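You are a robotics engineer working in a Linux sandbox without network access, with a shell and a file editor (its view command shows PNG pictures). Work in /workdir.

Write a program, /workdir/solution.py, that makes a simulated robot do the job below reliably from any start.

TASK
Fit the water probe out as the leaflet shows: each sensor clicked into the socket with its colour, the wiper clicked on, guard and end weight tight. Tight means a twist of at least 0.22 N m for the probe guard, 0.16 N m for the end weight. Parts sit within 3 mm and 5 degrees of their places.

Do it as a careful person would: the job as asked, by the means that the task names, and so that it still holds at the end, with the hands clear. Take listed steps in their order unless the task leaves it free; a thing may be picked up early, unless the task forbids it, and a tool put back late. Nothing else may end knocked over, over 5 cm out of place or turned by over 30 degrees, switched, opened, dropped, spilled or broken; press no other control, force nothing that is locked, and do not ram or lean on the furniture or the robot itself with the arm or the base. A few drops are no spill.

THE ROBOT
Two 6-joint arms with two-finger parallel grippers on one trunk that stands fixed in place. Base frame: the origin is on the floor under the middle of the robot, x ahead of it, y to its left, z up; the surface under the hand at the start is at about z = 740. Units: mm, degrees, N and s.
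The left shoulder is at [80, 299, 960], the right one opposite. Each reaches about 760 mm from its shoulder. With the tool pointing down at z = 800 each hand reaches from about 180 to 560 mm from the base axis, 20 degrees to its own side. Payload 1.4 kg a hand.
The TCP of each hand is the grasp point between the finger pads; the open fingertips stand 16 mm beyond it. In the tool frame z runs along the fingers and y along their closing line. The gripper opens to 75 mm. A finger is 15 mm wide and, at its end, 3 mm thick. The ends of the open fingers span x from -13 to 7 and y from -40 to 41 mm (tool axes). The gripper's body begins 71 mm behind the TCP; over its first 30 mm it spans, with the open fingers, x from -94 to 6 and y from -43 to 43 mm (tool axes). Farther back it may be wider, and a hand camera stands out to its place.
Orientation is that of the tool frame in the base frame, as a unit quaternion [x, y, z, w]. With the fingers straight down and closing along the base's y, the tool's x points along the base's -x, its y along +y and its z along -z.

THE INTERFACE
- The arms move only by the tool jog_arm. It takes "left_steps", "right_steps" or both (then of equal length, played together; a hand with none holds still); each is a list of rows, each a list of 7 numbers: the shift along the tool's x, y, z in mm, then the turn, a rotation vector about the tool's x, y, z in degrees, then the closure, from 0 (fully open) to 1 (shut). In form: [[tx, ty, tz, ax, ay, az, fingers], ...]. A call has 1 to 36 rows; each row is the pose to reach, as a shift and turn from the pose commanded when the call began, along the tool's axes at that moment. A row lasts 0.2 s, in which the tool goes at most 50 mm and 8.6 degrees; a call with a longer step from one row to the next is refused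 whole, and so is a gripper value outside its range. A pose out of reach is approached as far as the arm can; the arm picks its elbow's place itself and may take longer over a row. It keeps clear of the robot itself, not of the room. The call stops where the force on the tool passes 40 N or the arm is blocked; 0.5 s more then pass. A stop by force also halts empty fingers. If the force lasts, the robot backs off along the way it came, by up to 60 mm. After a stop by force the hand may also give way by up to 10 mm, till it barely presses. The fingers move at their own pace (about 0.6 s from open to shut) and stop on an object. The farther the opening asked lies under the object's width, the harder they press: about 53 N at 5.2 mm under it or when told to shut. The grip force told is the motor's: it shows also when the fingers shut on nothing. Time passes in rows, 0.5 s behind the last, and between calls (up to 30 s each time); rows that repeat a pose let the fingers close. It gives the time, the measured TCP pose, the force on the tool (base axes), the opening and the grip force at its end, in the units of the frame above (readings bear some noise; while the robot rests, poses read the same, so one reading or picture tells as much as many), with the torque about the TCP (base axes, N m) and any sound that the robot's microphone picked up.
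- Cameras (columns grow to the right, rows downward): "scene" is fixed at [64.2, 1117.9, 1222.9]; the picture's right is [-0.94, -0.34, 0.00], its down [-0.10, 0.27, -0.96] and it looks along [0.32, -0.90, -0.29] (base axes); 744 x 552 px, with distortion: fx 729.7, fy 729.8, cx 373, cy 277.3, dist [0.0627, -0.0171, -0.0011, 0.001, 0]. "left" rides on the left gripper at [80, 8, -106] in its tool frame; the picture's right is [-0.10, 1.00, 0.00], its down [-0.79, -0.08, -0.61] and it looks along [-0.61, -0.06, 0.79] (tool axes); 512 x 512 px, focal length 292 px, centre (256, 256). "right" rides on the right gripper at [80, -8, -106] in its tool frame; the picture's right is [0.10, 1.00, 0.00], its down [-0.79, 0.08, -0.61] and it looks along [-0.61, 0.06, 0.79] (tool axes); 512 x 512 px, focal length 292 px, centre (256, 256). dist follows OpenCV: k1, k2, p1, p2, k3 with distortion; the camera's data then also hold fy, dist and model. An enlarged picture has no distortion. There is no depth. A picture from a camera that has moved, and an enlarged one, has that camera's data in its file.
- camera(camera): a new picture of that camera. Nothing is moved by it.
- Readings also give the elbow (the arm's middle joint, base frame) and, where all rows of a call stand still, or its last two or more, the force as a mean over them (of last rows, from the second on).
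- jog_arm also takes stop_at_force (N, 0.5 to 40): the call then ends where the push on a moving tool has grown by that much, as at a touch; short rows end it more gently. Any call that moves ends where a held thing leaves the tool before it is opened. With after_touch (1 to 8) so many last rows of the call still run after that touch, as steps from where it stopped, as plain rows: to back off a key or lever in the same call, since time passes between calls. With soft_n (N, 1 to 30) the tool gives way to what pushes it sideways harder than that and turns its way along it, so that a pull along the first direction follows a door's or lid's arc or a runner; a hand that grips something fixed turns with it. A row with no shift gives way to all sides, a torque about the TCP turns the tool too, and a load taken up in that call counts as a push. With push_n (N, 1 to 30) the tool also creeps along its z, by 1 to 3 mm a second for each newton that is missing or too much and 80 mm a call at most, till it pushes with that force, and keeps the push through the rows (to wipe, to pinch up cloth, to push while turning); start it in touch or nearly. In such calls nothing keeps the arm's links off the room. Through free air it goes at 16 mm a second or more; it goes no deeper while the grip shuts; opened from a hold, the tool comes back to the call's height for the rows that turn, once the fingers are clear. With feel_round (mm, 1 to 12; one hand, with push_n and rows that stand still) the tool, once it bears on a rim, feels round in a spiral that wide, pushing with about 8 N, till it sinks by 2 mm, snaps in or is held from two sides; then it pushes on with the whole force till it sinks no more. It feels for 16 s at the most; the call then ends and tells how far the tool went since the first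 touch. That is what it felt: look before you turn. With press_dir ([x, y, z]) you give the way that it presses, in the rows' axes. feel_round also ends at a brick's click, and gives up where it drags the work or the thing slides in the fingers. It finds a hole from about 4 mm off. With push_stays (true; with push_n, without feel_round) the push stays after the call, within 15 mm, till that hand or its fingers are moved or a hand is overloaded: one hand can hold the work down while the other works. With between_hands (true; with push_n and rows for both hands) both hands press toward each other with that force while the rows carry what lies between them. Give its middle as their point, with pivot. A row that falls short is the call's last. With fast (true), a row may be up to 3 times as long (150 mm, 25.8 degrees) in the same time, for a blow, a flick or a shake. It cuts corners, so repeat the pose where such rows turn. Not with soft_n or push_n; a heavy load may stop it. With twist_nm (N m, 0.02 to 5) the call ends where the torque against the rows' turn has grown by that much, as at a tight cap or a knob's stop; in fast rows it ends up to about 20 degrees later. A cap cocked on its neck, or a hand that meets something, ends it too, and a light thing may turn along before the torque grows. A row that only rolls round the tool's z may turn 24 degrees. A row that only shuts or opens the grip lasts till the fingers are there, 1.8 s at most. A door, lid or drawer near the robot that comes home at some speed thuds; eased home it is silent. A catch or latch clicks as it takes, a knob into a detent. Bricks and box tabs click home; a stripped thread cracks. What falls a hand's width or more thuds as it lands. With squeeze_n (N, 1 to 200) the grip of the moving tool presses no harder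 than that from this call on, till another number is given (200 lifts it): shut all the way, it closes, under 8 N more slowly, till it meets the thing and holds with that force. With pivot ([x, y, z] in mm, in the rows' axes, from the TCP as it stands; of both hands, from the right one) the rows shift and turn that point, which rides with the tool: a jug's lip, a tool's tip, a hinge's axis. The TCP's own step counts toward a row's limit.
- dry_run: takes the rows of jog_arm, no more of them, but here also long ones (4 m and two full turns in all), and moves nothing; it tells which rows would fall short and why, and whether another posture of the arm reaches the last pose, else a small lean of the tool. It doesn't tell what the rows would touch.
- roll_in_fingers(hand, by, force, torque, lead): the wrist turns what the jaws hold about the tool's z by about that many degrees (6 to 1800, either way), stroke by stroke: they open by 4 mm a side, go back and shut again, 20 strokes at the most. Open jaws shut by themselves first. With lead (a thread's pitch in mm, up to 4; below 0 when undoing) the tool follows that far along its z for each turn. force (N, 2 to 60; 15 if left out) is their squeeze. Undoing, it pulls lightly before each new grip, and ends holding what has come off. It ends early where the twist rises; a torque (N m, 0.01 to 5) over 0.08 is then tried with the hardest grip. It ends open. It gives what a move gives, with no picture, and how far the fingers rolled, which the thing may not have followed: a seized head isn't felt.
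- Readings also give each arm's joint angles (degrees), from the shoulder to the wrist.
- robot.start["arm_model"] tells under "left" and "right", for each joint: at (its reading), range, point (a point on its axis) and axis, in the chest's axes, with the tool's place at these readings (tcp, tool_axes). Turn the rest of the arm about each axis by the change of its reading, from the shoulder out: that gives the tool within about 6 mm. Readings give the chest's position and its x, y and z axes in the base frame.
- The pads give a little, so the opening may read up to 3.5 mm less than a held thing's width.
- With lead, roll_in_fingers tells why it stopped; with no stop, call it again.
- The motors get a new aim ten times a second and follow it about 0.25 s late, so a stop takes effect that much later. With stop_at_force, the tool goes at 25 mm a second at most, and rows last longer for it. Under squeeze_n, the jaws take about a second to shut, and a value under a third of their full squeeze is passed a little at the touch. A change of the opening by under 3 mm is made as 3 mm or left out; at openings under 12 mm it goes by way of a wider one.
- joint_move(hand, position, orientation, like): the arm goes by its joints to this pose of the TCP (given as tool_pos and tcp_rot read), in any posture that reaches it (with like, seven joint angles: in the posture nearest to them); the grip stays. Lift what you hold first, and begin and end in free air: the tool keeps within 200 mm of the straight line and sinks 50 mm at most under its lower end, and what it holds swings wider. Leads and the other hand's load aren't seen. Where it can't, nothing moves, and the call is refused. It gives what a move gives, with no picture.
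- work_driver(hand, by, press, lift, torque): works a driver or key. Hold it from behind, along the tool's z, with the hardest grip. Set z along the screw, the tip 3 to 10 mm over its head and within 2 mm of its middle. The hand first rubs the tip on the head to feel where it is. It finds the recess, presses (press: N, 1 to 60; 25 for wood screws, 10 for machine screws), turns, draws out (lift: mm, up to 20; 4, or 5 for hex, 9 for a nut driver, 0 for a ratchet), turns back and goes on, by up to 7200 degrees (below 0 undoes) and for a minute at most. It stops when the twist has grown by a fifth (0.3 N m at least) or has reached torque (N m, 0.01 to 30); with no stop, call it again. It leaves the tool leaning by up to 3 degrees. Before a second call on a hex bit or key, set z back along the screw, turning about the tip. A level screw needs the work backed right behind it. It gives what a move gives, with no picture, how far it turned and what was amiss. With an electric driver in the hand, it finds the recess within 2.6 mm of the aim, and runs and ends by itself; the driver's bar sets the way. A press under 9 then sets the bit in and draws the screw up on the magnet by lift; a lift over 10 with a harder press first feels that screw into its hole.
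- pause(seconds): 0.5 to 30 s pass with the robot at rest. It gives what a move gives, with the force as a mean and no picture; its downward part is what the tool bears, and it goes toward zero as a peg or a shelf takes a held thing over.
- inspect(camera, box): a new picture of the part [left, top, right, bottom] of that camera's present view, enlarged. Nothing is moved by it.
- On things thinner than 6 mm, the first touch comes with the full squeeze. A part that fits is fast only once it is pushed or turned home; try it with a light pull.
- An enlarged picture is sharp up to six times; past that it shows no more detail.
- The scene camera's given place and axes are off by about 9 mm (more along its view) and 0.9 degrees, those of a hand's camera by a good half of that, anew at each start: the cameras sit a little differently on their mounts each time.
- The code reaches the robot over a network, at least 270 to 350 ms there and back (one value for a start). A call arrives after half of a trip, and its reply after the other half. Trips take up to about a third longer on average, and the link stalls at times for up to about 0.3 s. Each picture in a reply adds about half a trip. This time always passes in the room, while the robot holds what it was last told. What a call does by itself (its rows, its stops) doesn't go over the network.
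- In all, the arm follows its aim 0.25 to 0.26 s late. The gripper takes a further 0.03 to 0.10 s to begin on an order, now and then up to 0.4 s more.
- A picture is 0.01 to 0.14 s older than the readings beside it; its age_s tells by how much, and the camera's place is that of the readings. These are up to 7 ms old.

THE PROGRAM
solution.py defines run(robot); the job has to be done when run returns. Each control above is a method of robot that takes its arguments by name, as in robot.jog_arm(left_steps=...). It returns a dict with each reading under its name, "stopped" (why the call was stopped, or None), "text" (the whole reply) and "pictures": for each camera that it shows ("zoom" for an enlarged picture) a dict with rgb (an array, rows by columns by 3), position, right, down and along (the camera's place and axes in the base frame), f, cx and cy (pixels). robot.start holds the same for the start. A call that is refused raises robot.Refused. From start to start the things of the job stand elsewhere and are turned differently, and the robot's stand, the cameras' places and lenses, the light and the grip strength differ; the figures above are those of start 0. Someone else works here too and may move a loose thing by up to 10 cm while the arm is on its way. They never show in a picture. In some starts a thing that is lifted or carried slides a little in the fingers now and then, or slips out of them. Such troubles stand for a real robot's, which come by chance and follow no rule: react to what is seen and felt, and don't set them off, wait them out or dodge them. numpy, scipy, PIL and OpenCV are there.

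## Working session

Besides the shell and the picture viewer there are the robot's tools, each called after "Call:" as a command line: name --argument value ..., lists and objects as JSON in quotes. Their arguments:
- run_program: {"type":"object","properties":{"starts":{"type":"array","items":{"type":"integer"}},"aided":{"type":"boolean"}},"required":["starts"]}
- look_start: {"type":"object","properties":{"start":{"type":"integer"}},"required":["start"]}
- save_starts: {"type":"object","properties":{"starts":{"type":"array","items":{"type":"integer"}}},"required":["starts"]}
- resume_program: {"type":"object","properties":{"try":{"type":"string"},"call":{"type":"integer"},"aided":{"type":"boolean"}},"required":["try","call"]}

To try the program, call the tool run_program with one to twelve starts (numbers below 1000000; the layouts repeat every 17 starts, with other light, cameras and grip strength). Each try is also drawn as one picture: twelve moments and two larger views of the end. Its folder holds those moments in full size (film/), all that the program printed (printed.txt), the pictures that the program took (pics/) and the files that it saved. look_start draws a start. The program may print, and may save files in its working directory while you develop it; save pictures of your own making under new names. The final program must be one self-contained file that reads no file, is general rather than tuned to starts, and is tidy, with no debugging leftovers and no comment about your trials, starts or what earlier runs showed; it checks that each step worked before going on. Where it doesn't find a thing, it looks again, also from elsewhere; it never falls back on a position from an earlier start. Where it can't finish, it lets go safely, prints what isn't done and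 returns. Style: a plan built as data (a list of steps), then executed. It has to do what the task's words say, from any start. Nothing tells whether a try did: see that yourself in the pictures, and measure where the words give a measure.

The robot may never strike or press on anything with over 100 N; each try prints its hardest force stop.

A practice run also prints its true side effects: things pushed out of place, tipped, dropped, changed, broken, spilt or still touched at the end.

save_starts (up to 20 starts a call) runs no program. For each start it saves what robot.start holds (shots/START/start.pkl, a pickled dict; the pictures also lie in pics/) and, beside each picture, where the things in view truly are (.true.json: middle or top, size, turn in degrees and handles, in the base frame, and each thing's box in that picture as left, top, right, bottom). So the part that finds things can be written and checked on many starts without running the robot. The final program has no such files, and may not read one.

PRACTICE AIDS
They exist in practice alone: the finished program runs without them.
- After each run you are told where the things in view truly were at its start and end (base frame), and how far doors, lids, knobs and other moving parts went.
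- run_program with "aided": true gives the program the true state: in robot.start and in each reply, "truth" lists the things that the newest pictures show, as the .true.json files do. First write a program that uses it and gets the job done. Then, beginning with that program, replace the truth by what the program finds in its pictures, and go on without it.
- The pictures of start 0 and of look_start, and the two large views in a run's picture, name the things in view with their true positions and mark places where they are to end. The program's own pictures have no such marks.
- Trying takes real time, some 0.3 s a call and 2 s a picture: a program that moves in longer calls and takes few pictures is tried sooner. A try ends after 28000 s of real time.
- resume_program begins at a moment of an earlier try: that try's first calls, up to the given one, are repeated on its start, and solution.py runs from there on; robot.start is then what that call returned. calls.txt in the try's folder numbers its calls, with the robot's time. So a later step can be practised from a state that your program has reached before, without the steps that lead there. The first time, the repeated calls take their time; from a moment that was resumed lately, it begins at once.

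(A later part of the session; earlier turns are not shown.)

```bash
cd /workdir && cat src/h_look.py src/i_plan.py src/j_handle.py
```

```text
# ------------------------------------------------------------------ finding the things

def lookout(hand, turn, out=210, pitch=25):
    """A pose from which the hand's camera overlooks the table, turned outward by so many degrees."""
    return pitched(arm_base(hand.side) + out * heading(turn * hand.side) + 115 * UP, turn * hand.side, pitch)


def around(body, margin=0):
    skin = apply(body.pose, body.shape.skin())
    return np.vstack([skin + margin * way for way in (*np.eye(3), *-np.eye(3))])


def levelled(at, middle):
    """The pose turned about its middle till its axis is upright or level, whichever is nearer."""
    axis = np.sign(at[2, 2]) * UP if abs(at[2, 2]) > 0.7 else unit(at[:3, 2] * (1, 1, 0))
    return turned(at, swing(at[:3, 2], axis), apply(at, middle))


class Bench:
    """The two hands and what they know of the bench."""

    def __init__(self, robot):
        self.link, self.room = Link(robot), Room({"trunk": Body(trunk_shape(), pose())})
        self.hands, self.things, self.fitted = self.link.hands, self.room.things, []

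    def miss(self, name):
        """Takes the thing off the list of what stands where. Returns its last pose."""
        return self.things.pop(name).pose

    def is_on_table(self, name):
        thing = self.things[name]
        return apply(thing.pose, thing.shape.skin())[:, 2].min() < TABLE + 3 and (
            name not in (*SENSORS, SHAFT) or thing.pose[2, 2] < 0.5)

    def travel(self, hand, goal, **options):
        """Takes the tool to the goal by a free way, after parking the other hand."""
        for other in self.hands:
            if other is not hand and norm(other.tool[:3, 3] - lookout(other, 50)[:3, 3]) > 20:
                self.drive(other, lookout(other, 50))
        self.drive(hand, goal, **options)

    def drive(self, hand, goal, **options):
        load = None if hand.load is None else apply(hand.held, KINDS[hand.load].shape.skin())
        for _ in range(3):
            route = self.room.route(hand, goal, max(hand.gap, 75 * (1 - hand.closure)), load)
            if route is None:
                raise Trouble(f"the {hand.name} hand finds no free way")
            if not hand.go(*route, **options):
                return
        raise Trouble(f"the {hand.name} arm is held up")

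    def overviews(self):
        """Pictures of the table from one lookout after another."""
        left, right = self.hands
        for hand, *place in ((left, -35), (left, 0), (right, -35), (right, 0), (right, -25, 370, 33),
                             (left, -25, 370, 33), (left, 35), (left, 10, 370, 33), (right, 10, 370, 33),
                             (right, 30), (right, -55, 330, 33), (left, -55, 330, 33)):
            self.travel(hand, lookout(hand, *place))
            yield hand, hand.wide_view()

    def sight_probe(self, hand, radius, depths=(0,)):
        """Looks at the probe, which also shows how the hand truly points."""
        probe = self.things[PROBE]
        seen = Body(probe.shape, probe.pose, slack(radius, radius / 6))
        view = hand.view(around(Body(KINDS[PROBE].shape, probe.pose), radius / 2))
        view.blockers += self.room.others(PROBE)
        score = settle(view, seen, radius, depths=depths)
        dump("probe", view, [seen]); say("probe", round(score, 2), seen.pose[:3, 3])  # DEV
        if score > 0.6:
            probe.pose = self.link.reconcile(hand, seen.pose)
            say("offsets", hand.offsets, probe.pose[:3, 3], azimuth_of(probe.pose[:3, 0]))  # DEV
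        return score > 0.6

    def find_probe(self):
        kind, shape = KINDS[PROBE], probe_shape()
        for hand, wide in self.overviews():
            found = scan(wide, kind.shape, kind.rests, (450, 100), 600, kind.grain, kind.cue)
            for score, at in itertools.islice(found, 3):
                if score < 0.25:
                    break
                body = Body(kind.shape, at, slack(25, 4))
                view = hand.view(around(body, 25))
                settle(view, body, 25, depths=(-45, -30, -15, 0, 15, 30, 45))
                trials = [Body(shape, body.pose @ upright((0, 0, 0), turn), slack(4, 5)) for turn in range(0, 360, 8)]
                body = max(trials, key=lambda trial: view.agreement(trial, within=1.2)[0])
                score = settle(view, body, 4)
                dump("find", view, [body]); say("find probe", round(score, 2), body.pose[:3, 3])  # DEV
                if score > 0.7:
                    self.things[PROBE] = Body(shape, self.link.reconcile(hand, body.pose))
                    return
        raise Trouble("the probe is not to be seen")

    def get_bearings(self):
        """Finds the probe, and by it and by the fingers how each hand and its camera truly sit."""
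        for hand in self.hands:
            for turn in (0, 25, -25, 50):
                self.drive(hand, lookout(hand, turn))
                if hand.measure_mount() > 0.6:
                    break
        self.find_probe()
        for hand in self.hands:
            for turn, pitch, back in ((0, 25, 200), (-35, 55, 30), (0, 40, 40), (35, 55, 30)):
                top = self.things[PROBE].pose[:3, 3]
                azimuth = azimuth_of(top - arm_base(hand.side)) + turn
                poses = [pitched(top + 90 * UP - (back + more) * heading(azimuth), azimuth, pitch - more / 8)
                         for more in range(0, 200, 20)]
                easy = self.room.ease(hand, poses, 75) > 22
                if easy.any():
                    self.travel(hand, poses[easy.argmax()])
                    self.sight_probe(hand, 12 if len(hand.sightings) > 1 else 40, (-20, 0, 20))

    def candidates(self, wide, name, fallen):
        """Places in this picture at which the thing may be. What belongs in the holder is looked for on the table
        only if it is the one that may have fallen."""
        kind, others = KINDS[name], self.room.others(HOLDER)
        middle, holder = self.things[PROBE].pose[:3, 3], self.things.get(HOLDER)

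        def is_clear(at, bodies):
            skins = [(body.shape, apply(inv(body.pose) @ at, kind.shape.skin())) for body in bodies]
            return all(shape.distance(skin).min() > -6 and norm(skin.mean(0) - shape.skin().mean(0)) > 20
                       for shape, skin in skins)

        def best(rests, middle, radius, is_possible):
            found = scan(wide, kind.shape, rests, middle, radius, kind.grain, kind.cue)
            likely = itertools.takewhile(lambda trial: trial[0] > 0.22, found)
            return itertools.islice((at for _, at in likely if is_possible(at)), 2)

        if holder and kind.stowed:
            yield from best(kind.stowed, holder.pose[:3, 3], 110, lambda at: is_clear(at, others)
                            and (abs(inv(holder.pose) @ at)[:2, 3] < (105, 9)).all())
        if name == fallen or not kind.stowed:
            yield from best(kind.rests, middle, 480, lambda at: is_clear(at, self.room.others())
                            and wide.is_blank(Body(kind.shape, at)))

    def measure(self, view, name, at, radius, tilt):
        """Finds a thing within radius (mm) of this pose; one that lies may point either way.
        Returns the agreement, which counts less where little of it shows, and the pose."""
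        kind, ways, trials = KINDS[name], [at], []
        view.blockers += self.room.others(name)
        if abs(at[2, 2]) < 0.5:
            ways = [turned(at, (end + turn) * UP, apply(at, kind.middle))
                    for end in (0, 180) for turn in ((-10, -5, 0, 5, 10) if radius > 9 else [0])]
        for way in ways:
            body = Body(kind.shape, way, slack((radius / 2, radius / 2, radius / 3), (tilt, tilt, 8)))
            settle(view, body, radius, depths=(-radius / 2, 0, radius / 2))
            share, count = view.agreement(body)
            trials.append((share * min(1, 2 * count / max(len(view.outline(body, whole=True)[0]), 1)), body.pose))
        return max(trials, key=lambda trial: trial[0])

    def confirm(self, hand, name, at):
        """Looks closely at a place where a thing may be. Returns the agreement and the pose."""
        kind = KINDS[name]
        view = hand.view(around(Body(kind.shape, at), 2 * kind.grain))
        score, seen = self.measure(view, name, at, 2.5 * kind.grain, 1)
        rise = (apply(seen, kind.middle) - apply(at, kind.middle))[2]
        note("confirm", view, [Body(kind.shape, seen)], hand, name, round(score, 2), apply(seen, kind.middle).round(), round(rise), true_rel(name), at=at)  # DEV
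        if score < 0.5 or abs(rise) > 12 or not view.is_blank(Body(kind.shape, seen)):
            return 0, at
        ray = view.outline(Body(kind.shape, seen))[0].mean(0) - view.eye
        return score, levelled(shifted(seen, -rise * ray / ray[2]), kind.middle)

    def search(self, names, fallen=None):
        """Looks over the table till these things are found beyond doubt, or there is nowhere left to look from."""
        best = dict.fromkeys(names, (0.55, None))
        for name in names:
            self.things.pop(name, None)
        for hand, wide in self.overviews():
            for name in (name for name in names if name not in self.things):
                wide.blockers[1:] = self.room.others()
                for at in self.candidates(wide, name, fallen):
                    best[name] = max(best[name], self.confirm(hand, name, at), key=lambda trial: trial[0])
                    if best[name][0] > 0.72:
                        self.things[name] = Body(KINDS[name].shape, best[name][1])
                        break
            if all(name in self.things for name in names):
                return
        self.things.update({name: Body(KINDS[name].shape, at) for name, (_, at) in best.items() if at is not None})

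    def bare_table(self):
        """Charts where the table is bare, but for the known things. Returns a test for points over it."""
        spots = np.insert(10.0 * np.indices((90, 160)).reshape(2, -1).T - (0, 800), 2, TABLE, axis=1)
        by_thing = np.any([body.shape.distance(apply(inv(body.pose), spots + 15 * UP)) < 30
                           for body in self.room.others("trunk")], axis=0)
        votes = np.where(by_thing, 99.0, -0.5)
        for _, wide in itertools.islice(self.overviews(), 10):
            pixels = wide.project(spots)
            shown = wide.contains(pixels, 8) & (wide.depth(spots) > 50) & ~wide.hidden(spots, self.room.others())
            votes += shown * np.where(wide.like_table(pixels), 1, -1)
        bare = cv2.erode((votes > 0).reshape(90, 160).astype(np.uint8), np.ones((7, 7)), borderValue=0)
        return lambda points: sample(bare, (points[None, :, 1::-1] + (800, 0)) / 10)[0] > 0


# ------------------------------------------------------------------ choosing hands and grips

HANDY = 10


class Choice:
    """A hand, a grip and the tool pose that takes it, with how comfortable that is and where it is to lead."""

    def __init__(self, ease, hand, grip, tool, goal=None):
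        self.ease, self.hand, self.grip, self.tool, self.goal = ease, hand, grip, tool, goal


def backed(tools, back, lift):
    """Tool poses drawn back along the level part of the fingers, and lifted."""
    tools = np.array(tools)
    tools[..., :3, 3] += lift * UP - back * tools[..., :3, 2] * (1, 1, 0)
    return tools


def best_of(choices):
    return max((choice for choice in choices if choice.ease > 0), key=lambda choice: choice.ease, default=None)


def holding(room, hand, name, at, grip, lifts=(30, 60), in_sight=True, near=None):
    """The best way for this hand to hold the part with this grip at a pose, and to go up from there, turned little
    from the tool pose near. The arm is stiffest where the fingers point straight away from its base."""
    part, room = KINDS[name], room.but(name)
    tools = np.array([at @ spin @ grip.tool for spin in part.spins])
    tools = tools[(arm_posture(hand.side, tools, hand.offsets)[0] > 3) & (abs(tools[:, 2, 1]) < 0.6)]
    if near is not None:
        tools = tools[tools[:, :3, 1] @ near[:3, 1] > np.cos(np.radians(14))] if KINDS[name].is_round else tools
    if not len(tools):
        return Choice(-99, hand, grip, None)
    ease = room.plus(name, Body(part.shape, at)).ease(hand, tools, grip.opening)
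    for lift in lifts:
        free = ease > 0
        if free.any():
            ease[free] = np.minimum(ease[free], room.ease(hand, backed(tools[free], 0, lift), grip.opening))
    ease *= 1 - abs(tools[:, 2, 1]) - 0.3 * abs(tools[:, :3, 1] @ unit((at[:3, 3] - arm_base(hand.side)) * (1, 1, 0)))
    if in_sight:
        eyes = backed(tools, 25, 25) @ vec(80, 8 * hand.side, -106, 1)
        ease *= np.where(room.screened(apply(at, part.middle) + 4 * UP, eyes[:, :3]), 0.3, 1)
    return Choice(ease.max(), hand, grip, tools[ease.argmax()])


def seating(room, hand, name, grip):
    part = KINDS[name]
    lowest = room.things[PROBE].pose @ part.seat @ pose((0, 0, part.let_go))
    return holding(room, hand, name, lowest, grip, (part.gates[0] / 2, part.gates[0] + 20), False)


def picks(room, hands, name, at, seatings):
    """The ways to take the part from this pose that also let it be fitted. seatings caches the latter."""
    for hand in hands:
        for grip in KINDS[name].grips:
            if (hand, grip) not in seatings:
                seatings[hand, grip] = seating(room, hand, name, grip).ease
            if seatings[hand, grip] > 0:
                choice = holding(room, hand, name, at, grip)
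                low, high = sorted((choice.ease, seatings[hand, grip]))
                choice.ease = low * (0.8 + high / 120) * (1 - grip.cost / 30)
                yield choice


def free_places(room, name, at, is_bare):
    """Poses on bare table in which the part keeps clear of the other things, the handiest first,
    each with the effort of getting there."""
    part, others = KINDS[name], room.others(name)
    middle = apply(at, part.middle)
    turns = range(-180, 180, 30) if not part.is_round or at[2, 2] < 0.5 else [0]
    moves = [(norm((x, y)) / 30 + abs(turn) / 60, vec(x, y, 0), turn)
             for x in range(-300, 101, 50) for y in range(-250, 251, 50) for turn in turns]
    for effort, shift, turn in sorted(moves, key=lambda move: move[0]):
        place = shifted(turned(at, turn * UP, middle), shift)
        skin = apply(place, part.shape.skin())
        if is_bare(skin).all() and all(body.shape.distance(apply(inv(body.pose), skin)).min() > 30 for body in others):
            yield place, effort


def stagings(room, hands, name, at, is_bare, seatings):
    """Ways to carry the part to a pose on the table from which it can be taken to be fitted."""
    carries = [holding(room, hand, name, at, grip) for hand in hands for grip in KINDS[name].carries]
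    carries = sorted((carry for carry in carries if carry.ease > 0), key=lambda carry: carry.grip.cost - carry.ease)
    for place, effort in free_places(room, name, at, is_bare) if carries else ():
        onward = best_of(picks(room, hands, name, place, seatings))
        if onward is None or onward.ease < HANDY:
            continue
        for carry in carries[:12]:
            tools = [shifted(place @ inv(at) @ carry.tool, lift * UP) for lift in (0, 30, 60)]
            ease = min(room.but(name).ease(carry.hand, tools, carry.grip.opening).min(), carry.ease, 1.4 * onward.ease)
            if ease > 0:
                yield Choice(ease * (1 - (carry.grip.cost + effort) / 50), carry.hand, carry.grip, carry.tool, place)


def sweeps(room, hands, name, working):
    """The ways to screw the part home: each with the tool pose at which a stroke begins, and the stroke's angle."""
    part, room = KINDS[name], room.but(name)
    seat = (room.things[PROBE].pose @ part.seat)[:3, 3]
    for hand in hands:
        for grip in part.wrenches:
            ahead = azimuth_of(seat - arm_base(hand.side))
            tools = np.array([upright(seat, ahead + turn) @ grip.tool for turn in range(55, -56, -5)])
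            free = np.minimum(room.ease(hand, tools, 75), room.ease(hand, backed(tools, 0, part.rest), 75)) > 16
            edges = np.flatnonzero(np.diff(np.r_[0, free, 0]))
            for first, end in zip(edges[::2], edges[1::2]):
                angle = 5 * (end - 1 - first)
                ease = angle - 40 - 5 * grip.cost + 15 * (hand is working)
                yield Choice(ease, hand, grip, tools[first], angle)


# ------------------------------------------------------------------ picking up and putting down

TOUCH = 4.5


class Handler(Bench):
    """Picks parts up, carries them and lets them down."""

    def reach(self, hand, goal, within=0.8, tries=3):
        """A short move, repeated for what the joints' friction leaves undone."""
        for _ in range(tries):
            if hand.go(goal, stride=12) or norm(hand.tool[:3, 3] - goal[:3, 3]) < within:
                return

    def lower(self, hand, goal, step=5):
        """Takes the command straight down to the goal. Ends where the tool stays behind, as at a touch."""
        hand.aim = hand.tool
        while hand.aim[2, 3] > goal[2, 3] + 0.1 and hand.tool[2, 3] < hand.aim[2, 3] + TOUCH:
            drift = (goal - hand.tool)[:3, 3] * (1, 1, 0)
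            drop = min(step, hand.aim[2, 3] - goal[2, 3])
            if hand.move(shifted(hand.aim, 0.4 * drift - drop * UP), stride=4):
                return

    def look_at(self, hand, name, radius):
        """Measures a thing anew within radius (mm) of its place. Returns whether it is there."""
        thing = self.things[name]
        view = hand.view(around(thing, radius / 2))
        score, seen = self.measure(view, name, thing.pose, radius, 1.5)
        note("look", view, [Body(thing.shape, seen)], hand, name, round(score, 2), seen[:3, 3], (seen - thing.pose)[:3, 3], rotvec_of(seen @ inv(thing.pose)), true_rel(name))  # DEV
        if score > 0.55:
            thing.pose = seen
        return score > 0.55

    def look_at_load(self, hand, view=None):
        """Measures how the load sits in the fingers, which it may have slid or swung in."""
        shape, tool = KINDS[hand.load].shape, hand.tool
        pinch, best = along(tool, 9), (0, None)
        for radius, swings in ((3, [0]), (12, range(-30, 31, 10))):
            if view is None or radius > 3:
                view = hand.view(around(Body(shape, hand.load_pose), 2 * radius - 6))
                view.blockers += self.room.others()
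            for angle in swings:
                seen = Body(shape, turned(hand.load_pose, angle * tool[:3, 1], pinch))
                lever = np.eye(6)
                lever[:3, 3:] = np.radians(np.cross(np.eye(3), seen.pose[:3, 3] - pinch).T)
                seen.slack = lever @ slack((radius / 3, 0.3, radius / 3), (0.8, 3, 0.8), tool[:3, :3]) @ lever.T
                best = max(best, (settle(view, seen, radius), seen), key=lambda trial: trial[0])
            note("load", view, [best[1] or seen], hand, hand.load, round(best[0], 2), (inv(tool) @ (best[1] or seen).pose - hand.held)[:3, 3], rotvec_of(inv(tool) @ (best[1] or seen).pose @ inv(hand.held)))  # DEV
            if best[0] > 0.5:
                hand.held = inv(tool) @ best[1].pose
                return

    def stand_off(self, choice, name, back, lift):
        """A pose back from the grip, with a free way to it, from which the camera sees the part well."""
        hand, thing = choice.hand, self.things[name]

        def merit(stand):
            way = self.room.ease(hand, line_of(choice.tool, stand, 10, 90), choice.grip.opening)
            lens = hand.lens(stand)
            seen = len(lens.outline(thing, self.room.others())[0]) / len(lens.outline(thing, whole=True)[0])
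            return min(way.min(), 0) + min(way[-1], 15) / 15 + min(seen, 0.7) - (stand - choice.tool)[2, 3] / 300

        return max((backed(choice.tool, share * back, lift + more) for more in (0, 15, 40) for share in (1, 0.5, 0)),
                   key=merit)

    def pick(self, name, choice):
        hand, grip, part = choice.hand, choice.grip, KINDS[name]
        hand.closure = 1 - grip.opening / 75
        for radius, back, lift in ((25, 45, 60), (6, 25, 15)):
            self.travel(hand, self.stand_off(choice, name, back, lift))
            if not self.look_at(hand, name, radius):
                self.miss(name)
                raise Trouble(f"the {name} is not where it was")
            choice = holding(self.room, hand, name, self.things[name].pose, grip, near=choice.tool)
            if choice.ease <= 0:
                raise Trouble(f"the {name} cannot be reached")
        stand = hand.tool
        self.reach(hand, choice.tool)
        hand.set_gap(0, squeeze_n=part.squeeze)
        say("gripped", hand.gap, (inv(choice.tool) @ hand.tool)[:3, 3])  # DEV
        if hand.gap < 1.5:
            hand.set_gap(grip.opening, squeeze_n=200)
            hand.go(stand)
            raise Trouble(f"the fingers missed the {name}")
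        miss = (inv(hand.tool) @ choice.tool)[:3, 3] * (1, 0, 1)
        hand.origin = self.miss(name)
        hand.held = shifted(inv(choice.tool) @ hand.origin, miss)
        hand.load, hand.grip, hand.width = name, grip, hand.gap
        line = hand.tool
        for lift in (12, 42):
            hand.go(shifted(line, lift * UP), stride=10)
        self.look_at_load(hand)

    def let_go(self, hand, at, opening=None):
        """Opens the fingers, leaving the load at this pose, and takes them away."""
        self.things[hand.load], hand.load = Body(KINDS[hand.load].shape, at), None
        hand.set_gap(opening or hand.grip.opening, squeeze_n=200)
        self.withdraw(hand)

    def withdraw(self, hand):
        """Takes the open fingers away from what they are next to."""
        gap, tool = hand.gap, hand.tool
        aways = [backed(tool, back, lift) for back, lift in ((25, 20), (10, 30), (0, 30), (45, 5))]
        hand.go(max(aways, key=lambda away: self.room.ease(hand, line_of(tool, away, 10, 90), gap).round().sum()),
                stride=12)

    def put_down(self, hand, place):
        """Lets the load down on the table, in this pose."""
        goal = place @ inv(hand.held)
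        self.travel(hand, shifted(goal, 40 * UP))
        self.look_at_load(hand)
        middle = KINDS[hand.load].middle
        level = levelled(hand.load_pose, middle)
        place = shifted(level, apply(place, middle) - apply(level, middle))
        goal = place @ inv(hand.held)
        self.reach(hand, shifted(goal, 10 * UP))
        self.lower(hand, shifted(goal, -8 * UP), step=3)
        hand.move(hand.tool)
        self.let_go(hand, place)

    def take(self, name):
        """Picks the part up so that it can be fitted, after setting it down more handily if need be."""
        for hand in self.hands:
            if hand.load == name:
                return hand
        seatings = {}
        for staged in range(3):
            at = self.things[name].pose
            choice = best_of(picks(self.room, self.hands, name, at, seatings))
            if choice is None or choice.ease < HANDY and not staged and self.is_on_table(name):
                ways = stagings(self.room, self.hands, name, at, self.bare_table(), seatings)
                choice = best_of(itertools.islice(ways, 40)) or choice
            if choice is None:
                break
            say("choice", name, choice.hand.name, KINDS[name].carries.index(choice.grip), round(choice.ease), choice.goal is not None)  # DEV
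            self.pick(name, choice)
            if choice.goal is None:
                return choice.hand
            self.put_down(choice.hand, choice.goal)
        raise Trouble(f"neither hand can take the {name}")
```

```bash
cd /workdir && cat src/c_parts.py && cat devhooks.py expb.py && cat sy.sh && cat t_plan.py
```

```text
# ------------------------------------------------------------------ the kit
# Every part has its origin at the foot of its axis, with z up as it is fitted.

TABLE = 740.0
CUES = {"red": unit((2, -1, -1)), "blue": unit((-1, -0.15, 1.15)), "yellow": unit((1, 0.7, -1.7)),
        "green": unit((-1.2, 1.6, -0.4)), "orange": unit((1, 0, -1))}
DARK = unit((-1, -1, -1))
COLOURS = ("blue", "red", "green", "yellow")
PROBE_HEIGHT = 110.0
SOCKETS = {colour: 16.6 * heading(45 + 90 * k)[:2] for k, colour in enumerate(COLOURS)}


def probe_shape(turned_parts=True):
    """The probe in its clamp; the origin is the middle of the face with the sockets."""
    shape = Shape()
    shape.flank(24.5, -23, -12, DARK).circle(24.55, -0.15, DARK, facing=-1).solid(Tube(24.5, -25, -0.3))
    shape.circle(24.5, -25.05, CUES["blue"], (1, -1), facing=1)
    shape.flank(29, -63, -27, CUES["blue"]).circle(29, -64.4, CUES["blue"], (-1, 1), facing=1)
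    shape.flank(37.1, -100, -66).circle(37.1, -100.7, facing=1)
    shape.solid(Tube(29, -64.4, -25)).solid(Tube(37.1, -100.7, -64.4))
    if turned_parts:
        for colour, at in SOCKETS.items():
            shape.circle(7.77, 0, CUES[colour], (-1, 0), at).circle(4.8, 0, CUES[colour], (1, 0), at)
        shape.rectangle((-69.3, 69.3), (-49.7, 49.7), -100.7)
        shape.solid(box((-69.3, 69.3), (-49.7, 49.7), (-110, -100.7))).solid(box((-25, 12), (-58, -30), (-95, -64)))
    return shape


def holder_shape():
    return Shape().block((-115, 115), (-28, 28), (0, 25.7), NO_CUE)


def leaflet_shape():
    """A card that leans back along its y: the lower part of its outline, and its grey panel."""
    shape, up = Shape(4), unit((0, 140, 262))
    for (left, right), (low, high), cue in (((-210, 210), (0, 110), NO_CUE), ((105, 196), (31, 96), DARK)):
        a, b, c, d = (vec(x, -95, 3) + rise * up for x, rise in ((left, high), (left, low), (right, low), (right, high)))
        shape.line(a, b, cue, EX).line(b, c, cue, up).line(c, d, cue, -EX)
    shape.line(d, a, DARK, -up)
    return shape.solid(Hull([(x, y, z) for x in (-209, 209) for y, z in ((-95, 0), (96, 0), (46, 264))]))


def plug_shape():
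    """The brass plug at the foot of a sensor or of the wiper shaft."""
    shape = Shape(1.0).flank(3.83, 2, 11.5, CUES["yellow"]).circle(3.72, 0.8, CUES["yellow"], (-1, 1), facing=1)
    return shape.circle(6, 12, inner=(-1, 1), facing=1).solid(Tube(3.7, 0.8, 12))


def sensor_shape(colour):
    shape, cue = plug_shape(), CUES[colour]
    shape.flank(6, 13, 34).flank(5.92, 35, 69, cue).circle(5.92, 34.3, cue, (-1, 1), facing=1)
    if colour in ("green", "yellow"):
        shape.circle(5.92, 69.7, cue, (0, -1), facing=1).flank(6, 70, 75).solid(Tube(5.9, 69, 78))
    else:
        shape.circle(5.92, 69.4, cue, (-1, -1), facing=-1).solid(Tube(4.2, 69, 78))
    return shape.solid(Tube(5.9, 12, 69))


def shaft_shape():
    shape = plug_shape().flank(6, 13, 92).circle(6, 94, facing=-1).flank(3, 95, 100)
    return shape.solid(Tube(5.95, 12, 94)).solid(Tube(3, 94, 102))


def brush_shape():
    """A hub with an arm along x, under which the bristles hang."""
    shape = Shape(0.7).flank(7, 15.5, 26).circle(7, 14.92, inner=(-1, 1), facing=1).circle(7, 24, DARK, (0, 1), facing=1)
    shape.circle(6.11, 27.95, facing=-1).solid(Tube(6.98, 14.92, 27)).solid(Tube(6.09, 27, 27.95))
    shape.cushion((6, 20.47), (-3.43, 3.43), (16.92, 25.9), joined=[(0, 0)])
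    return shape.cushion((10.63, 20.14), (-2.7, 2.7), (0.13, 16.92), joined=[(2, 1)])


def ring_shape():
    shape, cue = Shape(), CUES["orange"]
    shape.flank(30, 1, 10, cue).circle(30, 0, cue, (-1, 1), facing=1).circle(30, 11, cue, (-1, -1), facing=-1)
    shape.circle(25.3, 1, cue, (1, 1), facing=-1).circle(25.3, 9.9, cue, (1, -1), facing=1)
    return shape.solid(Tube(30, 0, 11, bore=26.5))


def guard_shape():
    """Two bands joined by bars; the top one is the longer and has the narrower bore."""
    shape = Shape().solid(Tube(28.87, 0, 100, bore=25)).solid(Tube(28.87, 100, 132, bore=22))
    for low, high in ((0, 26), (100, 132)):
        shape.flank(28.87, low + 1, high - 1).circle(28.87, low, inner=(-1, 1)).circle(28.87, high, inner=(-1, -1))
    return shape.circle(25, 0).circle(22, 132)


def weight_shape():
    shape = Shape().flank(27.85, 9, 17).circle(27.85, 8.25, inner=(-1, 1)).circle(27.85, 18.3, facing=-1)
    shape.circle(25.9, 20.9).flank(20.45, 1.5, 7).circle(19.1, 0, inner=(-1, 1))
    shape.blank = [radius * heading(azimuth) + 21 * UP for radius in (4, 9, 14) for azimuth in range(0, 360, 30)]
    return shape.solid(Tube(27.82, 8.25, 18.3)).solid(Tube(25.87, 18.3, 20.9)).solid(Tube(19.07, 0, 8.25))


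@functools.cache
def finger_shape(gap):
    """The gripper in the tool frame."""
    shape = Shape(0.6)
    for side in (-1, 1):
        def at(*points):
            return [(x, side * (gap / 2 + y), z) for x, y, z in points]
        shape.line(*at((5.8, 3.22, 13), (5.8, 6.31, -4)), DARK, -side * EY)
        shape.line(*at((6, 6.79, -10), (5.8, 17.79, -36)), DARK, -side * EY)
        shape.line(*at((-7.8, -0.3, 12), (-46, 2.05, -30)), DARK, side * EY)
        shape.line(*at((4.9, 0.6, 15.75), (6.5, 2, 14.06)), DARK, -UP)
        tip = [(x, y, 16) for x in (6, -7) for y in (0, 2.8)]
        knee = [(x, y, -9) for x in (6, -27) for y in (0.5, 6.8)]
        root = [(x, y, -62) for x in (6, -75) for y in (2, 28)]
        shape.solid(Hull(at(*tip, *knee))).solid(Hull(at(*knee, *root)))
    return shape.solid(box((-94, 6), (-45, 45), (-101, -62)))


# ---- development hooks (not part of the final program)
import pickle, os, sys, time as _time, traceback
np.set_printoptions(precision=2,suppress=True,linewidth=220)
_say=open('say.txt','a',buffering=1); LOG=[]; CALLS=[]; _N=[0]; _LAST={}
def say(*a): print(f'[{_N[0]}]',*a,file=_say)
_call0=Link.call
def _call(self,control,**arguments):
    try: r=_call0(self,control,**arguments)
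    except Exception as e:
        say('REFUSED',control,e); raise
    _N[0]+=1
    CALLS.append(dict(n=_N[0],control=control,args=arguments,reply={k:v for k,v in r.items() if k not in('pictures','arm_model')},aims=[x.as_read(x.aim) for x in self.hands]))
    if 'truth' in r: _LAST['truth']={t['name']:t for t in r['truth']}
    if control in('jog_arm','pause','joint_move','roll_in_fingers'):
        h=[x for x in self.hands if x.name+'_steps' in arguments or arguments.get('hand')==x.name]
        extra=[l for l in r['text'].split('\n') if not l.startswith(('left_','right_','chest','t:','left joints','right joints'))]
        for x in h[:2] or self.hands[:1]:
            rows=arguments.get(x.name+'_steps'); e=''
            if rows:
                g=x.truly(x.as_read(x.aim)@pose(rows[-1][:3],rotation(rows[-1][3:6]))); e=f"n{len(rows)} err {x.tool[:3,3]-g[:3,3]} {rotvec_of(x.tool@inv(g))}"
            say(f"  {x.name[0]} t{r['t']} {x.tool[:3,3]} {e} F{r[x.name+'_wrist_force']} T{r[x.name+'_wrist_torque']} gap {x.gap}/{r[x.name+'_finger_force']}",{k:(np.round(v,2).tolist()) for k,v in arguments.items() if not k.endswith('_steps') and k!='hand'} or '',' | '.join(extra))
    return r
Link.call=_call
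def dump(tag,view,bodies=(),g=0.7):
    im=(255*(view.rgb/255.)**g).astype(np.uint8)
    cols=[(255,0,255),(0,255,255),(255,255,0),(255,128,0),(0,255,0),(255,255,255),(255,0,0)]
    for k,b in enumerate(bodies):
        for p in view.outline(b,bodies)[1]: cv2.circle(im,(int(p[0]*8+.5),int(p[1]*8+.5)),5,cols[k%7],-1,cv2.LINE_AA,3)
    cv2.putText(im,f'{_N[0]} {tag}',(4,16),0,0.5,(255,255,0),1)
    os.makedirs('dbg',exist_ok=True); cv2.imwrite(f'dbg/{_N[0]:04d}_{tag}.jpg',im[...,::-1],[1,88])
def keep(tag,view,**kw):
    LOG.append(dict(tag=tag,n=_N[0],rgb=view.rgb,pose=view.pose.copy(),f=view.f,centre=view.centre,**kw))
def save_log(): pickle.dump(LOG,open('log.pkl','wb')); pickle.dump(CALLS,open('calls.pkl','wb'))
class _P(pickle.Pickler):
    def persistent_id(self,o):
        if o is _LAST.get('robot'): return 'robot'
        if (isinstance(o,type) or type(o).__name__=='function') and globals().get(o.__name__) is o: return 'g:'+o.__name__
class _U(pickle.Unpickler):
    def persistent_load(self,p): return _LAST['robot'] if p=='robot' else globals()[p[2:]]
def checkpoint(robot,obj,tag=''):
    _LAST['robot']=robot; os.makedirs('ck',exist_ok=True)
    _P(open(f'ck/{_N[0]}.pkl','wb')).dump(obj); say('CHECKPOINT',_N[0],tag)
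def restore(robot,run,n):
    _LAST['robot']=robot; _N[0]=n
    return _U(open(f'/workdir/runs/{run}/ck/{n}.pkl','rb')).load()

TN={'bumper ring':'bumper ring','green sensor':'green oxygen sensor','blue sensor':'blue acidity sensor','yellow sensor':'yellow turbidity sensor','red sensor':'red conductivity sensor','wiper shaft':'wiper shaft','wiper brush':'wiper brush','probe guard':'probe guard','end weight':'end weight','sensor holder':'sensor holder','leaflet':'probe leaflet'}
def from_truth(T):
    out={}
    for n,tn in TN.items():
        if tn not in T: continue
        t=T[tn]; c=vec(*t['centre'])
        if n==GUARD and t['tilt']>45: at=pointing(c-66*heading(t['yaw']),heading(t['yaw']))
        else: at=upright((c[0],c[1],t['foot_top_z'][0]),t['yaw'])
        out[n]=Body(KINDS[n].shape,at)
    return out

def note(tag,view,bodies,hand,name,*a,**kw):
    say(tag,name,*a); dump(tag+'_'+str(name).split()[-1 if name not in SENSORS else 0],view,bodies)
    ok,j=cv2.imencode('.jpg',view.rgb[...,::-1],[1,95])
    LOG.append(dict(tag=tag,n=_N[0],jpg=j,pose=view.pose.copy(),f=view.f,centre=view.centre,name=name,hand=hand.name,tool=hand.tool,gap=hand.gap,poses=[b.pose.copy() for b in bodies],T=_LAST.get('truth'),score=a[0],**kw))
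def rel(h,P):
    r=inv(P)@h.tool@h.held; return np.r_[r[:3,3],np.degrees(r[:2,2])].round(1)
def true_rel(n):
    t=_LAST.get('truth',{}).get(TN[n]); return t and ('T',*map(int,t['centre'][:2]),int(t['foot_top_z'][0]),int(t['yaw']),t['tilt'])

def begin(robot,run,n,cls):
    B=restore(robot,run,n); B.__class__=cls
    for k,b in B.things.items():
        if k in KINDS and k!=PROBE: b.shape=KINDS[k].shape
    for h in B.hands:
        if h.load: h.grip=min(KINDS[h.load].carries,key=lambda g:norm(g.tool-h.grip.tool))
    return B
RUN={0:'013_start17',3:'013_start20',**{k:f'013_start{k}' for k in (1,2,4,5,6,7,8)},**{k:f'014_start{k}' for k in range(9,17)}}
def layout_truth(robot):
    T0={t['name']:t for t in robot.start['truth']}
    for k,r in RUN.items():
        T=pickle.load(open(f'/workdir/runs/{r}/log.pkl','rb'))[-1]['T']
        if all(norm(vec(*T[n]['centre'])-T0[n]['centre'])<4 for n in T0 if n in T): say('layout',k); return T
#!/bin/bash
# sy.sh run [pattern]: non-motion lines
grep -v '^\[[0-9]*\]   [lr] t' /workdir/runs/$1/say.txt | grep -E "${2:-.}" | cut -c1-${3:-170}
from dev import *
import time
G=load_src('i'); exec(open('devhooks.py').read().split("TN=")[1].join(["TN=",""]),G); globals().update(G)
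class H:
    def __init__(s,side): s.side=side; s.offsets=np.array([0,.3,.5,1.5,1.5,2,0,0]); s.name='LR'[side<0]
hands=[H(1),H(-1)]
LF={}
def room_of(s):
    L,T=dataset(s); R=Room({'trunk':Body(trunk_shape(),pose()),PROBE:Body(probe_shape(),L[0]['probe']),**from_truth(T)})
    if s in LF: R.things[LEAFLET]=Body(KINDS[LEAFLET].shape,upright((*LF[s][:2],740),LF[s][2]))
    return R
if __name__=='__main__':
  for s in map(int,sys.argv[1:]) if sys.argv[1:] else range(17):
    R=room_of(s); out=[]; t0=time.time()
    for n in (RING,*sorted(SENSORS,key=lambda n:-norm((R.things[PROBE].pose@KINDS[n].seat)[:3,3]-arm_base(1))),SHAFT,BRUSH,GUARD,WEIGHT):
        sc={}; at=R.things[n].pose; c=best_of(picks(R,hands,n,at,sc)); K=KINDS[n]
        out.append(n.split()[n not in SENSORS][:3]+':'+(f'{c.hand.name}{K.grips.index(c.grip)}/{c.ease:.0f}' if c else '--'))
        if not c or c.ease<10:
            d=best_of(itertools.islice(stagings(R,hands,n,at,lambda p:p[:,0]>260,sc),60)); out.append(f'({d.hand.name}{K.carries.index(d.grip)}/{d.ease:.0f} d{norm(apply(d.goal,K.middle)-apply(at,K.middle)):.0f} t{rotvec_of(d.goal@inv(at))[2]:.0f})' if d else '(XX)')
        if n in (GUARD,WEIGHT):
            w=best_of(sweeps(R,hands,n,c and c.hand)); out.append(f'[{w.hand.name}{K.wrenches.index(w.grip)} {w.goal}]' if w else '[XX]')
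        R.things[n]=Body(K.shape,R.things[PROBE].pose@K.seat)
    print(s,out[0],*out[7:],round(time.time()-t0,1))
```

```bash
cd /workdir && ls runs | tail -8 && ./sy.sh 049_start23 'STEP|lowered|rel |press|pull|TROUBLE' 150 | awk '/STEP wiper brush/{f=1} f' | head -40; echo; ./sy.sh 049_start31 'STEP|choice|lowered|rel |press|pull|TROUBLE' 150 | awk '/STEP wiper brush/{f=1} f' | head -24
```

```text
046_start19
047_start19
048_start19
049_start20
049_start22
049_start23
049_start31
050_start31
[296] STEP wiper brush 65 423.6
[310] rel [-1.6  1.4 31.3 -0.1 -0.4] ('T', 564, -47, 947, -77, 0)
[312] rel [-0.3 -1.4  8.1  0.5  1.3] ('T', 562, -48, 924, -77, 1)
[314] rel [-0.5  1.5 12.6 -0.2 -0.2] ('T', 563, -49, 929, -76, 0)
[316] rel [ 0.1  0.3 11.3  0.5  0.1] ('T', 561, -50, 928, -76, 0)
[319] lowered 7.8 0 6.2 [ 6.8 -3.2  7.2] ('T', 564, -52, 925, -77, 2)
[320] rel [ 2.2  2.8  8.9  0.  -0.7] ('T', 564, -52, 925, -77, 2)
[323] lowered 7.8 2 4.4 [2.  0.3 9.6] ('T', 564, -51, 925, -77, 3)
[324] rel [ 2.1  2.7  9.  -1.5 -1.4] ('T', 564, -51, 925, -77, 3)
[327] lowered 7.8 3.5 3.4 [ 2.5 -0.9 11.2] ('T', 564, -51, 925, -76, 2)
[328] rel [ 2.5  1.4  9.  -0.4 -1.2] ('T', 564, -51, 925, -76, 2)
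[330] lowered 7.8 5 1.6 [ 2.1 -0.7 13.6] ('T', 564, -51, 925, -76, 2)
[333] press 4 [-0.34  0.68 -1.64] true [ 0.02 -0.12  0.01] [-4.5  2.8 15.5] False
[335] press 8 [-1.39  1.07 -4.5 ] true [-0.07 -0.03  0.01] [-1.1  1.1 19.3] False
[337] press 12 [-1.59  2.11 -6.  ] true [-0.02 -0.1  -0.03] [-0.9  0.7 21.3] False
[339] press 16 [ -1.42   2.46 -10.68] true [ 0.07 -0.19 -0.19] [-1.7  0.7 24.1] False
[341] press 20 [ -1.84   2.88 -13.98] true [ 0.06 -0.31 -0.29] [-3.8  3.1 24.5] False
[343] press 24 [ -1.01   2.2  -16.82] true [ 0.85 -1.53 -1.73] [-7.6  4.6 26.7] False
[345] rel [ 6.3  4.   2.  -1.7 -1.5] ('T', 563, -51, 919, -77, 14)
[348] pull 3.13 [-1.5  0.8  3.6] ('T', 563, -50, 919, -77, 15)
[352] press 4 [-0.06  0.3  -1.64] true [ 0.19 -0.19  2.16] [-0.5  0.3 15.5] False
[354] press 8 [-0.39  1.11 -2.9 ] true [ 0.2  -0.13  2.12] [-3.1  1.1 15.7] False
[356] press 12 [-1.52  1.63 -5.96] true [ 0.22 -0.11  2.08] [-0.4  0.4 19.6] False
[358] press 16 [-1.83  1.68 -9.44] true [ 0.33 -0.07  2.08] [-0.3 -0.3 23.1] False
[360] press 20 [ -2.23   1.95 -13.96] true [ 0.4  -0.08  2.07] [-4.2  2.8 22.9] False
[362] press 24 [ -2.12   1.16 -16.28] true [ 0.88 -0.72  1.13] [-5.1  2.8 27.3] False
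[364] rel [ 6.3  3.9  3.2 -2.  -1.8] ('T', 563, -49, 917, -78, 21)
[367] press 4 [ 0.41  1.23 -1.93] true [-0.57  1.18  3.58] [-0.3  0.7 13.5] False
[369] press 8 [-0.64  0.33 -3.26] true [-0.5   1.21  3.57] [-3.5  2.1 16.1] False
[371] press 12 [-0.73  1.8  -6.57] true [-0.32  1.    3.57] [-1.9  0.9 21.7] False
[373] press 16 [ -1.99   0.7  -10.29] true [-0.24  1.07  3.57] [-4.   2.8 21.2] False
[375] press 20 [ -2.3    0.77 -14.68] true [-0.1   1.01  3.45] [-2.4  1.6 25.4] False
[377] press 24 [ -1.36   0.5  -17.24] true [0.61 0.21 2.27] [-0.9  1.5 29. ] False
[379] rel [ 8.2  5.3  0.4 -3.7 -2.8] ('T', 563, -49, 915, -79, 29)
[382] pull 4.89 [-3.1  0.   1. ] ('T', 563, -49, 914, -79, 29)
[386] press 4 [-0.03  0.01 -1.17] true [-0.44  0.93  4.84] [ 4.3 -4.4 12.8] False
[388] press 8 [-0.51  0.28 -2.79] true [-0.48  0.99  4.83] [ 0.5 -0.6 15.3] False
[390] press 12 [-1.51  0.22 -6.25] true [-0.21  0.84  4.81] [ 0.4 -0.4 19.2] False
[392] press 16 [-1.98  0.3  -8.49] true [-0.11  0.77  4.7 ] [-3.4  2.  21. ] False
[394] press 20 [ -3.22  -0.59 -14.32] true [0.07 0.53 4.58] [-3.8  1.7 22.9] False

[390] STEP wiper brush 103 539.9
[455] choice wiper brush left 4 23 False
[468] rel [ 1.9  1.9 26.4 -0.2  0.3] ('T', 433, 364, 943, -33, 1)
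[470] rel [-1.7 -1.8  9.6  0.1  0.3] ('T', 428, 364, 926, -33, 1)
[472] rel [ 1.1 -0.3 13.3 -0.1 -0. ] ('T', 431, 363, 930, -33, 1)
[474] rel [ 0.2 -1.7 11.2  0.1  0.2] ('T', 429, 363, 928, -33, 1)
[476] rel [-1.2 -0.1 12.2  0.1  0. ] ('T', 430, 365, 929, -33, 0)
[478] rel [-0.1  1.3 11.2  0.2 -0.5] ('T', 431, 365, 928, -33, 0)
[482] lowered 7.8 0 5.4 [-5.4  0.8 12. ] ('T', 431, 364, 923, -34, 1)
[483] rel [ 0.8  0.4  6.7 -0.4  0. ] ('T', 431, 364, 923, -34, 1)
[485] lowered 7.8 2 1.3 [4.7 2.  3.2] ('T', 430, 364, 918, -34, 1)
[488] press 4 [ 0.1   0.51 -0.8 ] true [ 0.15 -0.07 -0.13] [-1.7 -0.3  4.2] False
[490] press 8 [-0.49  0.81 -1.61] true [ 0.41 -0.04 -0.18] [1.6 1.3 9.7] False
[492] press 12 [-1.29  0.52 -3.21] true [ 0.47  0.06 -0.41] [-3.3 -1.4 13.9] False
[494] press 16 [-2.17  0.83 -5.12] true [ 0.13  0.11 -1.4 ] [-2.4 -1.5 14.7] True
[498] STEP probe guard 137 695.1
[531] choice probe guard left 17 19 True
[536] TROUBLE the probe guard cannot be reached ('T', 568, 272, 740, 107, 90)
[536] STEP probe guard 143 753.2
[536] choice probe guard left 4 15 False
[538] TROUBLE the probe guard cannot be reached ('T', 568, 272, 740, 107, 90)
[538] STEP probe guard 146 756.8
[571] choice probe guard left 17 19 True
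[576] TROUBLE the probe guard cannot be reached ('T', 568, 272, 740, 107, 90)
```

```bash
cd /workdir && sed -n 1,278p src/d_vision.py | grep -n "^def \|^class \|    def " && sed -n '/^def slack/,/^def /p' src/*.py | head -20 && sed -n '/^def fit/,/^def scan/p' src/d_vision.py
```

```text
4:class Body:
8:    def __init__(self, shape, at, slack=None):
12:def slack(shift, turn, axes=np.eye(3)):
17:def sample(image, pixels):
22:class View:
25:    def __init__(self, picture):
40:    def eye(self):
43:    def blurred(self, sigma):
49:    def paint(self, cue):
60:    def roughness(self, pixels):
63:    def is_blank(self, body):
68:    def like_table(self, pixels):
74:    def depth(self, points):
77:    def project(self, points):
81:    def contains(self, pixels, border=3):
84:    def ray(self, pixel):
87:    def on_level(self, pixel, z):
91:    def hidden(self, points, bodies=()):
98:    def outline(self, body, others=(), whole=False):
116:    def contrast(self, pixels, normal, cues, reach):
129:    def match(self, pixels, normal, cues, reach):
140:    def agreement(self, body, others=(), within=0.5):
150:def nudged(at, change):
154:def fit(views, bodies, reaches=(3, 2, 1.2, 0.7, 0.5, 0.4)):
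194:def slide(view, body, radius, others=()):
209:def edge_score(view, pixels, normal, cues, sigma):
220:def settle(view, body, radius, others=(), depths=(0,)):
237:def scan(view, shape, rests, middle, radius, grain, cue=None):
def slack(shift, turn, axes=np.eye(3)):
    both = np.kron(np.eye(2), axes)
    return both @ np.diag(np.r_[np.ones(3) * shift, np.ones(3) * turn] ** 2) @ both.T


def sample(image, pixels):
def fit(views, bodies, reaches=(3, 2, 1.2, 0.7, 0.5, 0.4)):
    """Moves the bodies and views that have slack till the outlines lie on the pictures' edges.
    Each round looks for edges within the next reach (mm). Returns their covariances."""
    free = [thing for thing in [*bodies, *views] if thing.slack is not None]
    slot = {id(thing): slice(6 * k, 6 * k + 6) for k, thing in enumerate(free)}
    prior = block_diag(*[np.linalg.inv(thing.slack) for thing in free])
    moved, normal_matrix = np.zeros(len(prior)), prior
    for reach in reaches:
        rows, offsets, trusts, scales = [], [], [], []
        for view in views:
            for body in bodies:
                points, pixels, normal, cues = view.outline(body, bodies)
                if len(points) < 4:
                    continue
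                depth = view.depth(points)
                span = max(2.0, reach * view.f / np.median(depth))
                offset, trust = view.match(pixels, normal, cues, span)
                slant = -(normal * (pixels - view.centre)).sum(1) / view.f
                pull = np.column_stack([normal, slant]) @ view.pose[:3, :3].T * (view.f / depth)[:, None]
                row = np.zeros((len(points), len(prior)))
                for thing, sign in ((body, 1), (view, -1)):
                    if id(thing) in slot:
                        lever = np.radians(np.cross(points - thing.pose[:3, 3], pull))
                        row[:, slot[id(thing)]] = sign * np.hstack([pull, lever])
                rows.append(row), offsets.append(offset), trusts.append(trust), scales.append(0 * trust + span)
        if not rows:
            break
        rows, offsets, trusts, scales = (np.concatenate(part) for part in (rows, offsets, trusts, scales))
        change = np.zeros(len(prior))
        for width in (1.0, 0.6, 0.35, 0.25, 0.2):
            weight = trusts / (1 + ((offsets - rows @ change) / (width * scales)) ** 2) ** 2 / (0.4 * scales) ** 2
            normal_matrix = prior + rows.T @ (rows * weight[:, None])
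            change = np.linalg.solve(normal_matrix, rows.T @ (weight * offsets) - prior @ moved)
        moved += change
        for thing in free:
            thing.pose = nudged(thing.pose, change[slot[id(thing)]])
    spread = np.linalg.inv(normal_matrix)
    return [spread[slot[id(thing)], slot[id(thing)]] for thing in free]


def slide(view, body, radius, others=()):
    """The sideways shift of the body, within radius (mm), at which its outline suits the picture best."""
    points, pixels, normal, cues = view.outline(body, others)
    if len(points) < 8:
        return np.zeros(3)
    depth = np.median(view.depth(points))
    span = radius * view.f / depth
    step = max(1.0, span / 28)
    shifts = np.mgrid[-28:29, -28:29].reshape(2, -1).T * span / 28
    some = slice(None, None, 1 + len(points) // 160)
    scores = edge_score(view, pixels[None, some] + shifts[:, None], normal[None, some], cues[some], step).mean(1)
    best = shifts[(scores * np.exp(-0.15 * (shifts ** 2).sum(1) / span ** 2)).argmax()]
    return view.pose[:3, :2] @ best * depth / view.f


def edge_score(view, pixels, normal, cues, sigma):
    """The edge strength, from 0 to 1, for each trial (first axis) under each of its points (second axis)."""
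    sigma = max(sigma, 1.0)
    sides = [sample(view.blurred(sigma), pixels + 1.5 * sigma * aside)
             for aside in (normal, -normal, normal[..., ::-1] * [1, -1], normal[..., ::-1] * [-1, 1])]
    across, lengthwise = sides[0] - sides[1], sides[2] - sides[3]
    strength = np.where(cues.any(-1), (across * cues).sum(-1), np.linalg.norm(across, axis=-1))
    strength = (strength - np.linalg.norm(lengthwise, axis=-1)).clip(0)
    return strength / (strength + 12) * view.contains(pixels)


def settle(view, body, radius, others=(), depths=(0,)):
    """Finds the body within radius (mm) of its pose, trying each of the depths. Returns the agreement."""
    fixed = [Body(other.shape, other.pose) for other in others]
    ray = unit(body.pose[:3, 3] - view.eye)
    trials = []
    for depth in depths:
        trial = Body(body.shape, shifted(body.pose, depth * ray), body.slack)
        trial.pose = shifted(trial.pose, slide(view, trial, radius, fixed))
        seen = copy.copy(view)
        seen.blockers = view.blockers + fixed
        fit([seen], [trial], [r for r in (4, 3, 2.2, 1.5, 1, 0.7, 0.5, 0.4) if r < max(1.6, radius / 3)])
        trials.append((view.agreement(trial, fixed)[0], trial.pose))
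    score, body.pose = max(trials, key=lambda trial: trial[0])
    return score



def scan(view, shape, rests, middle, radius, grain, cue=None):
```

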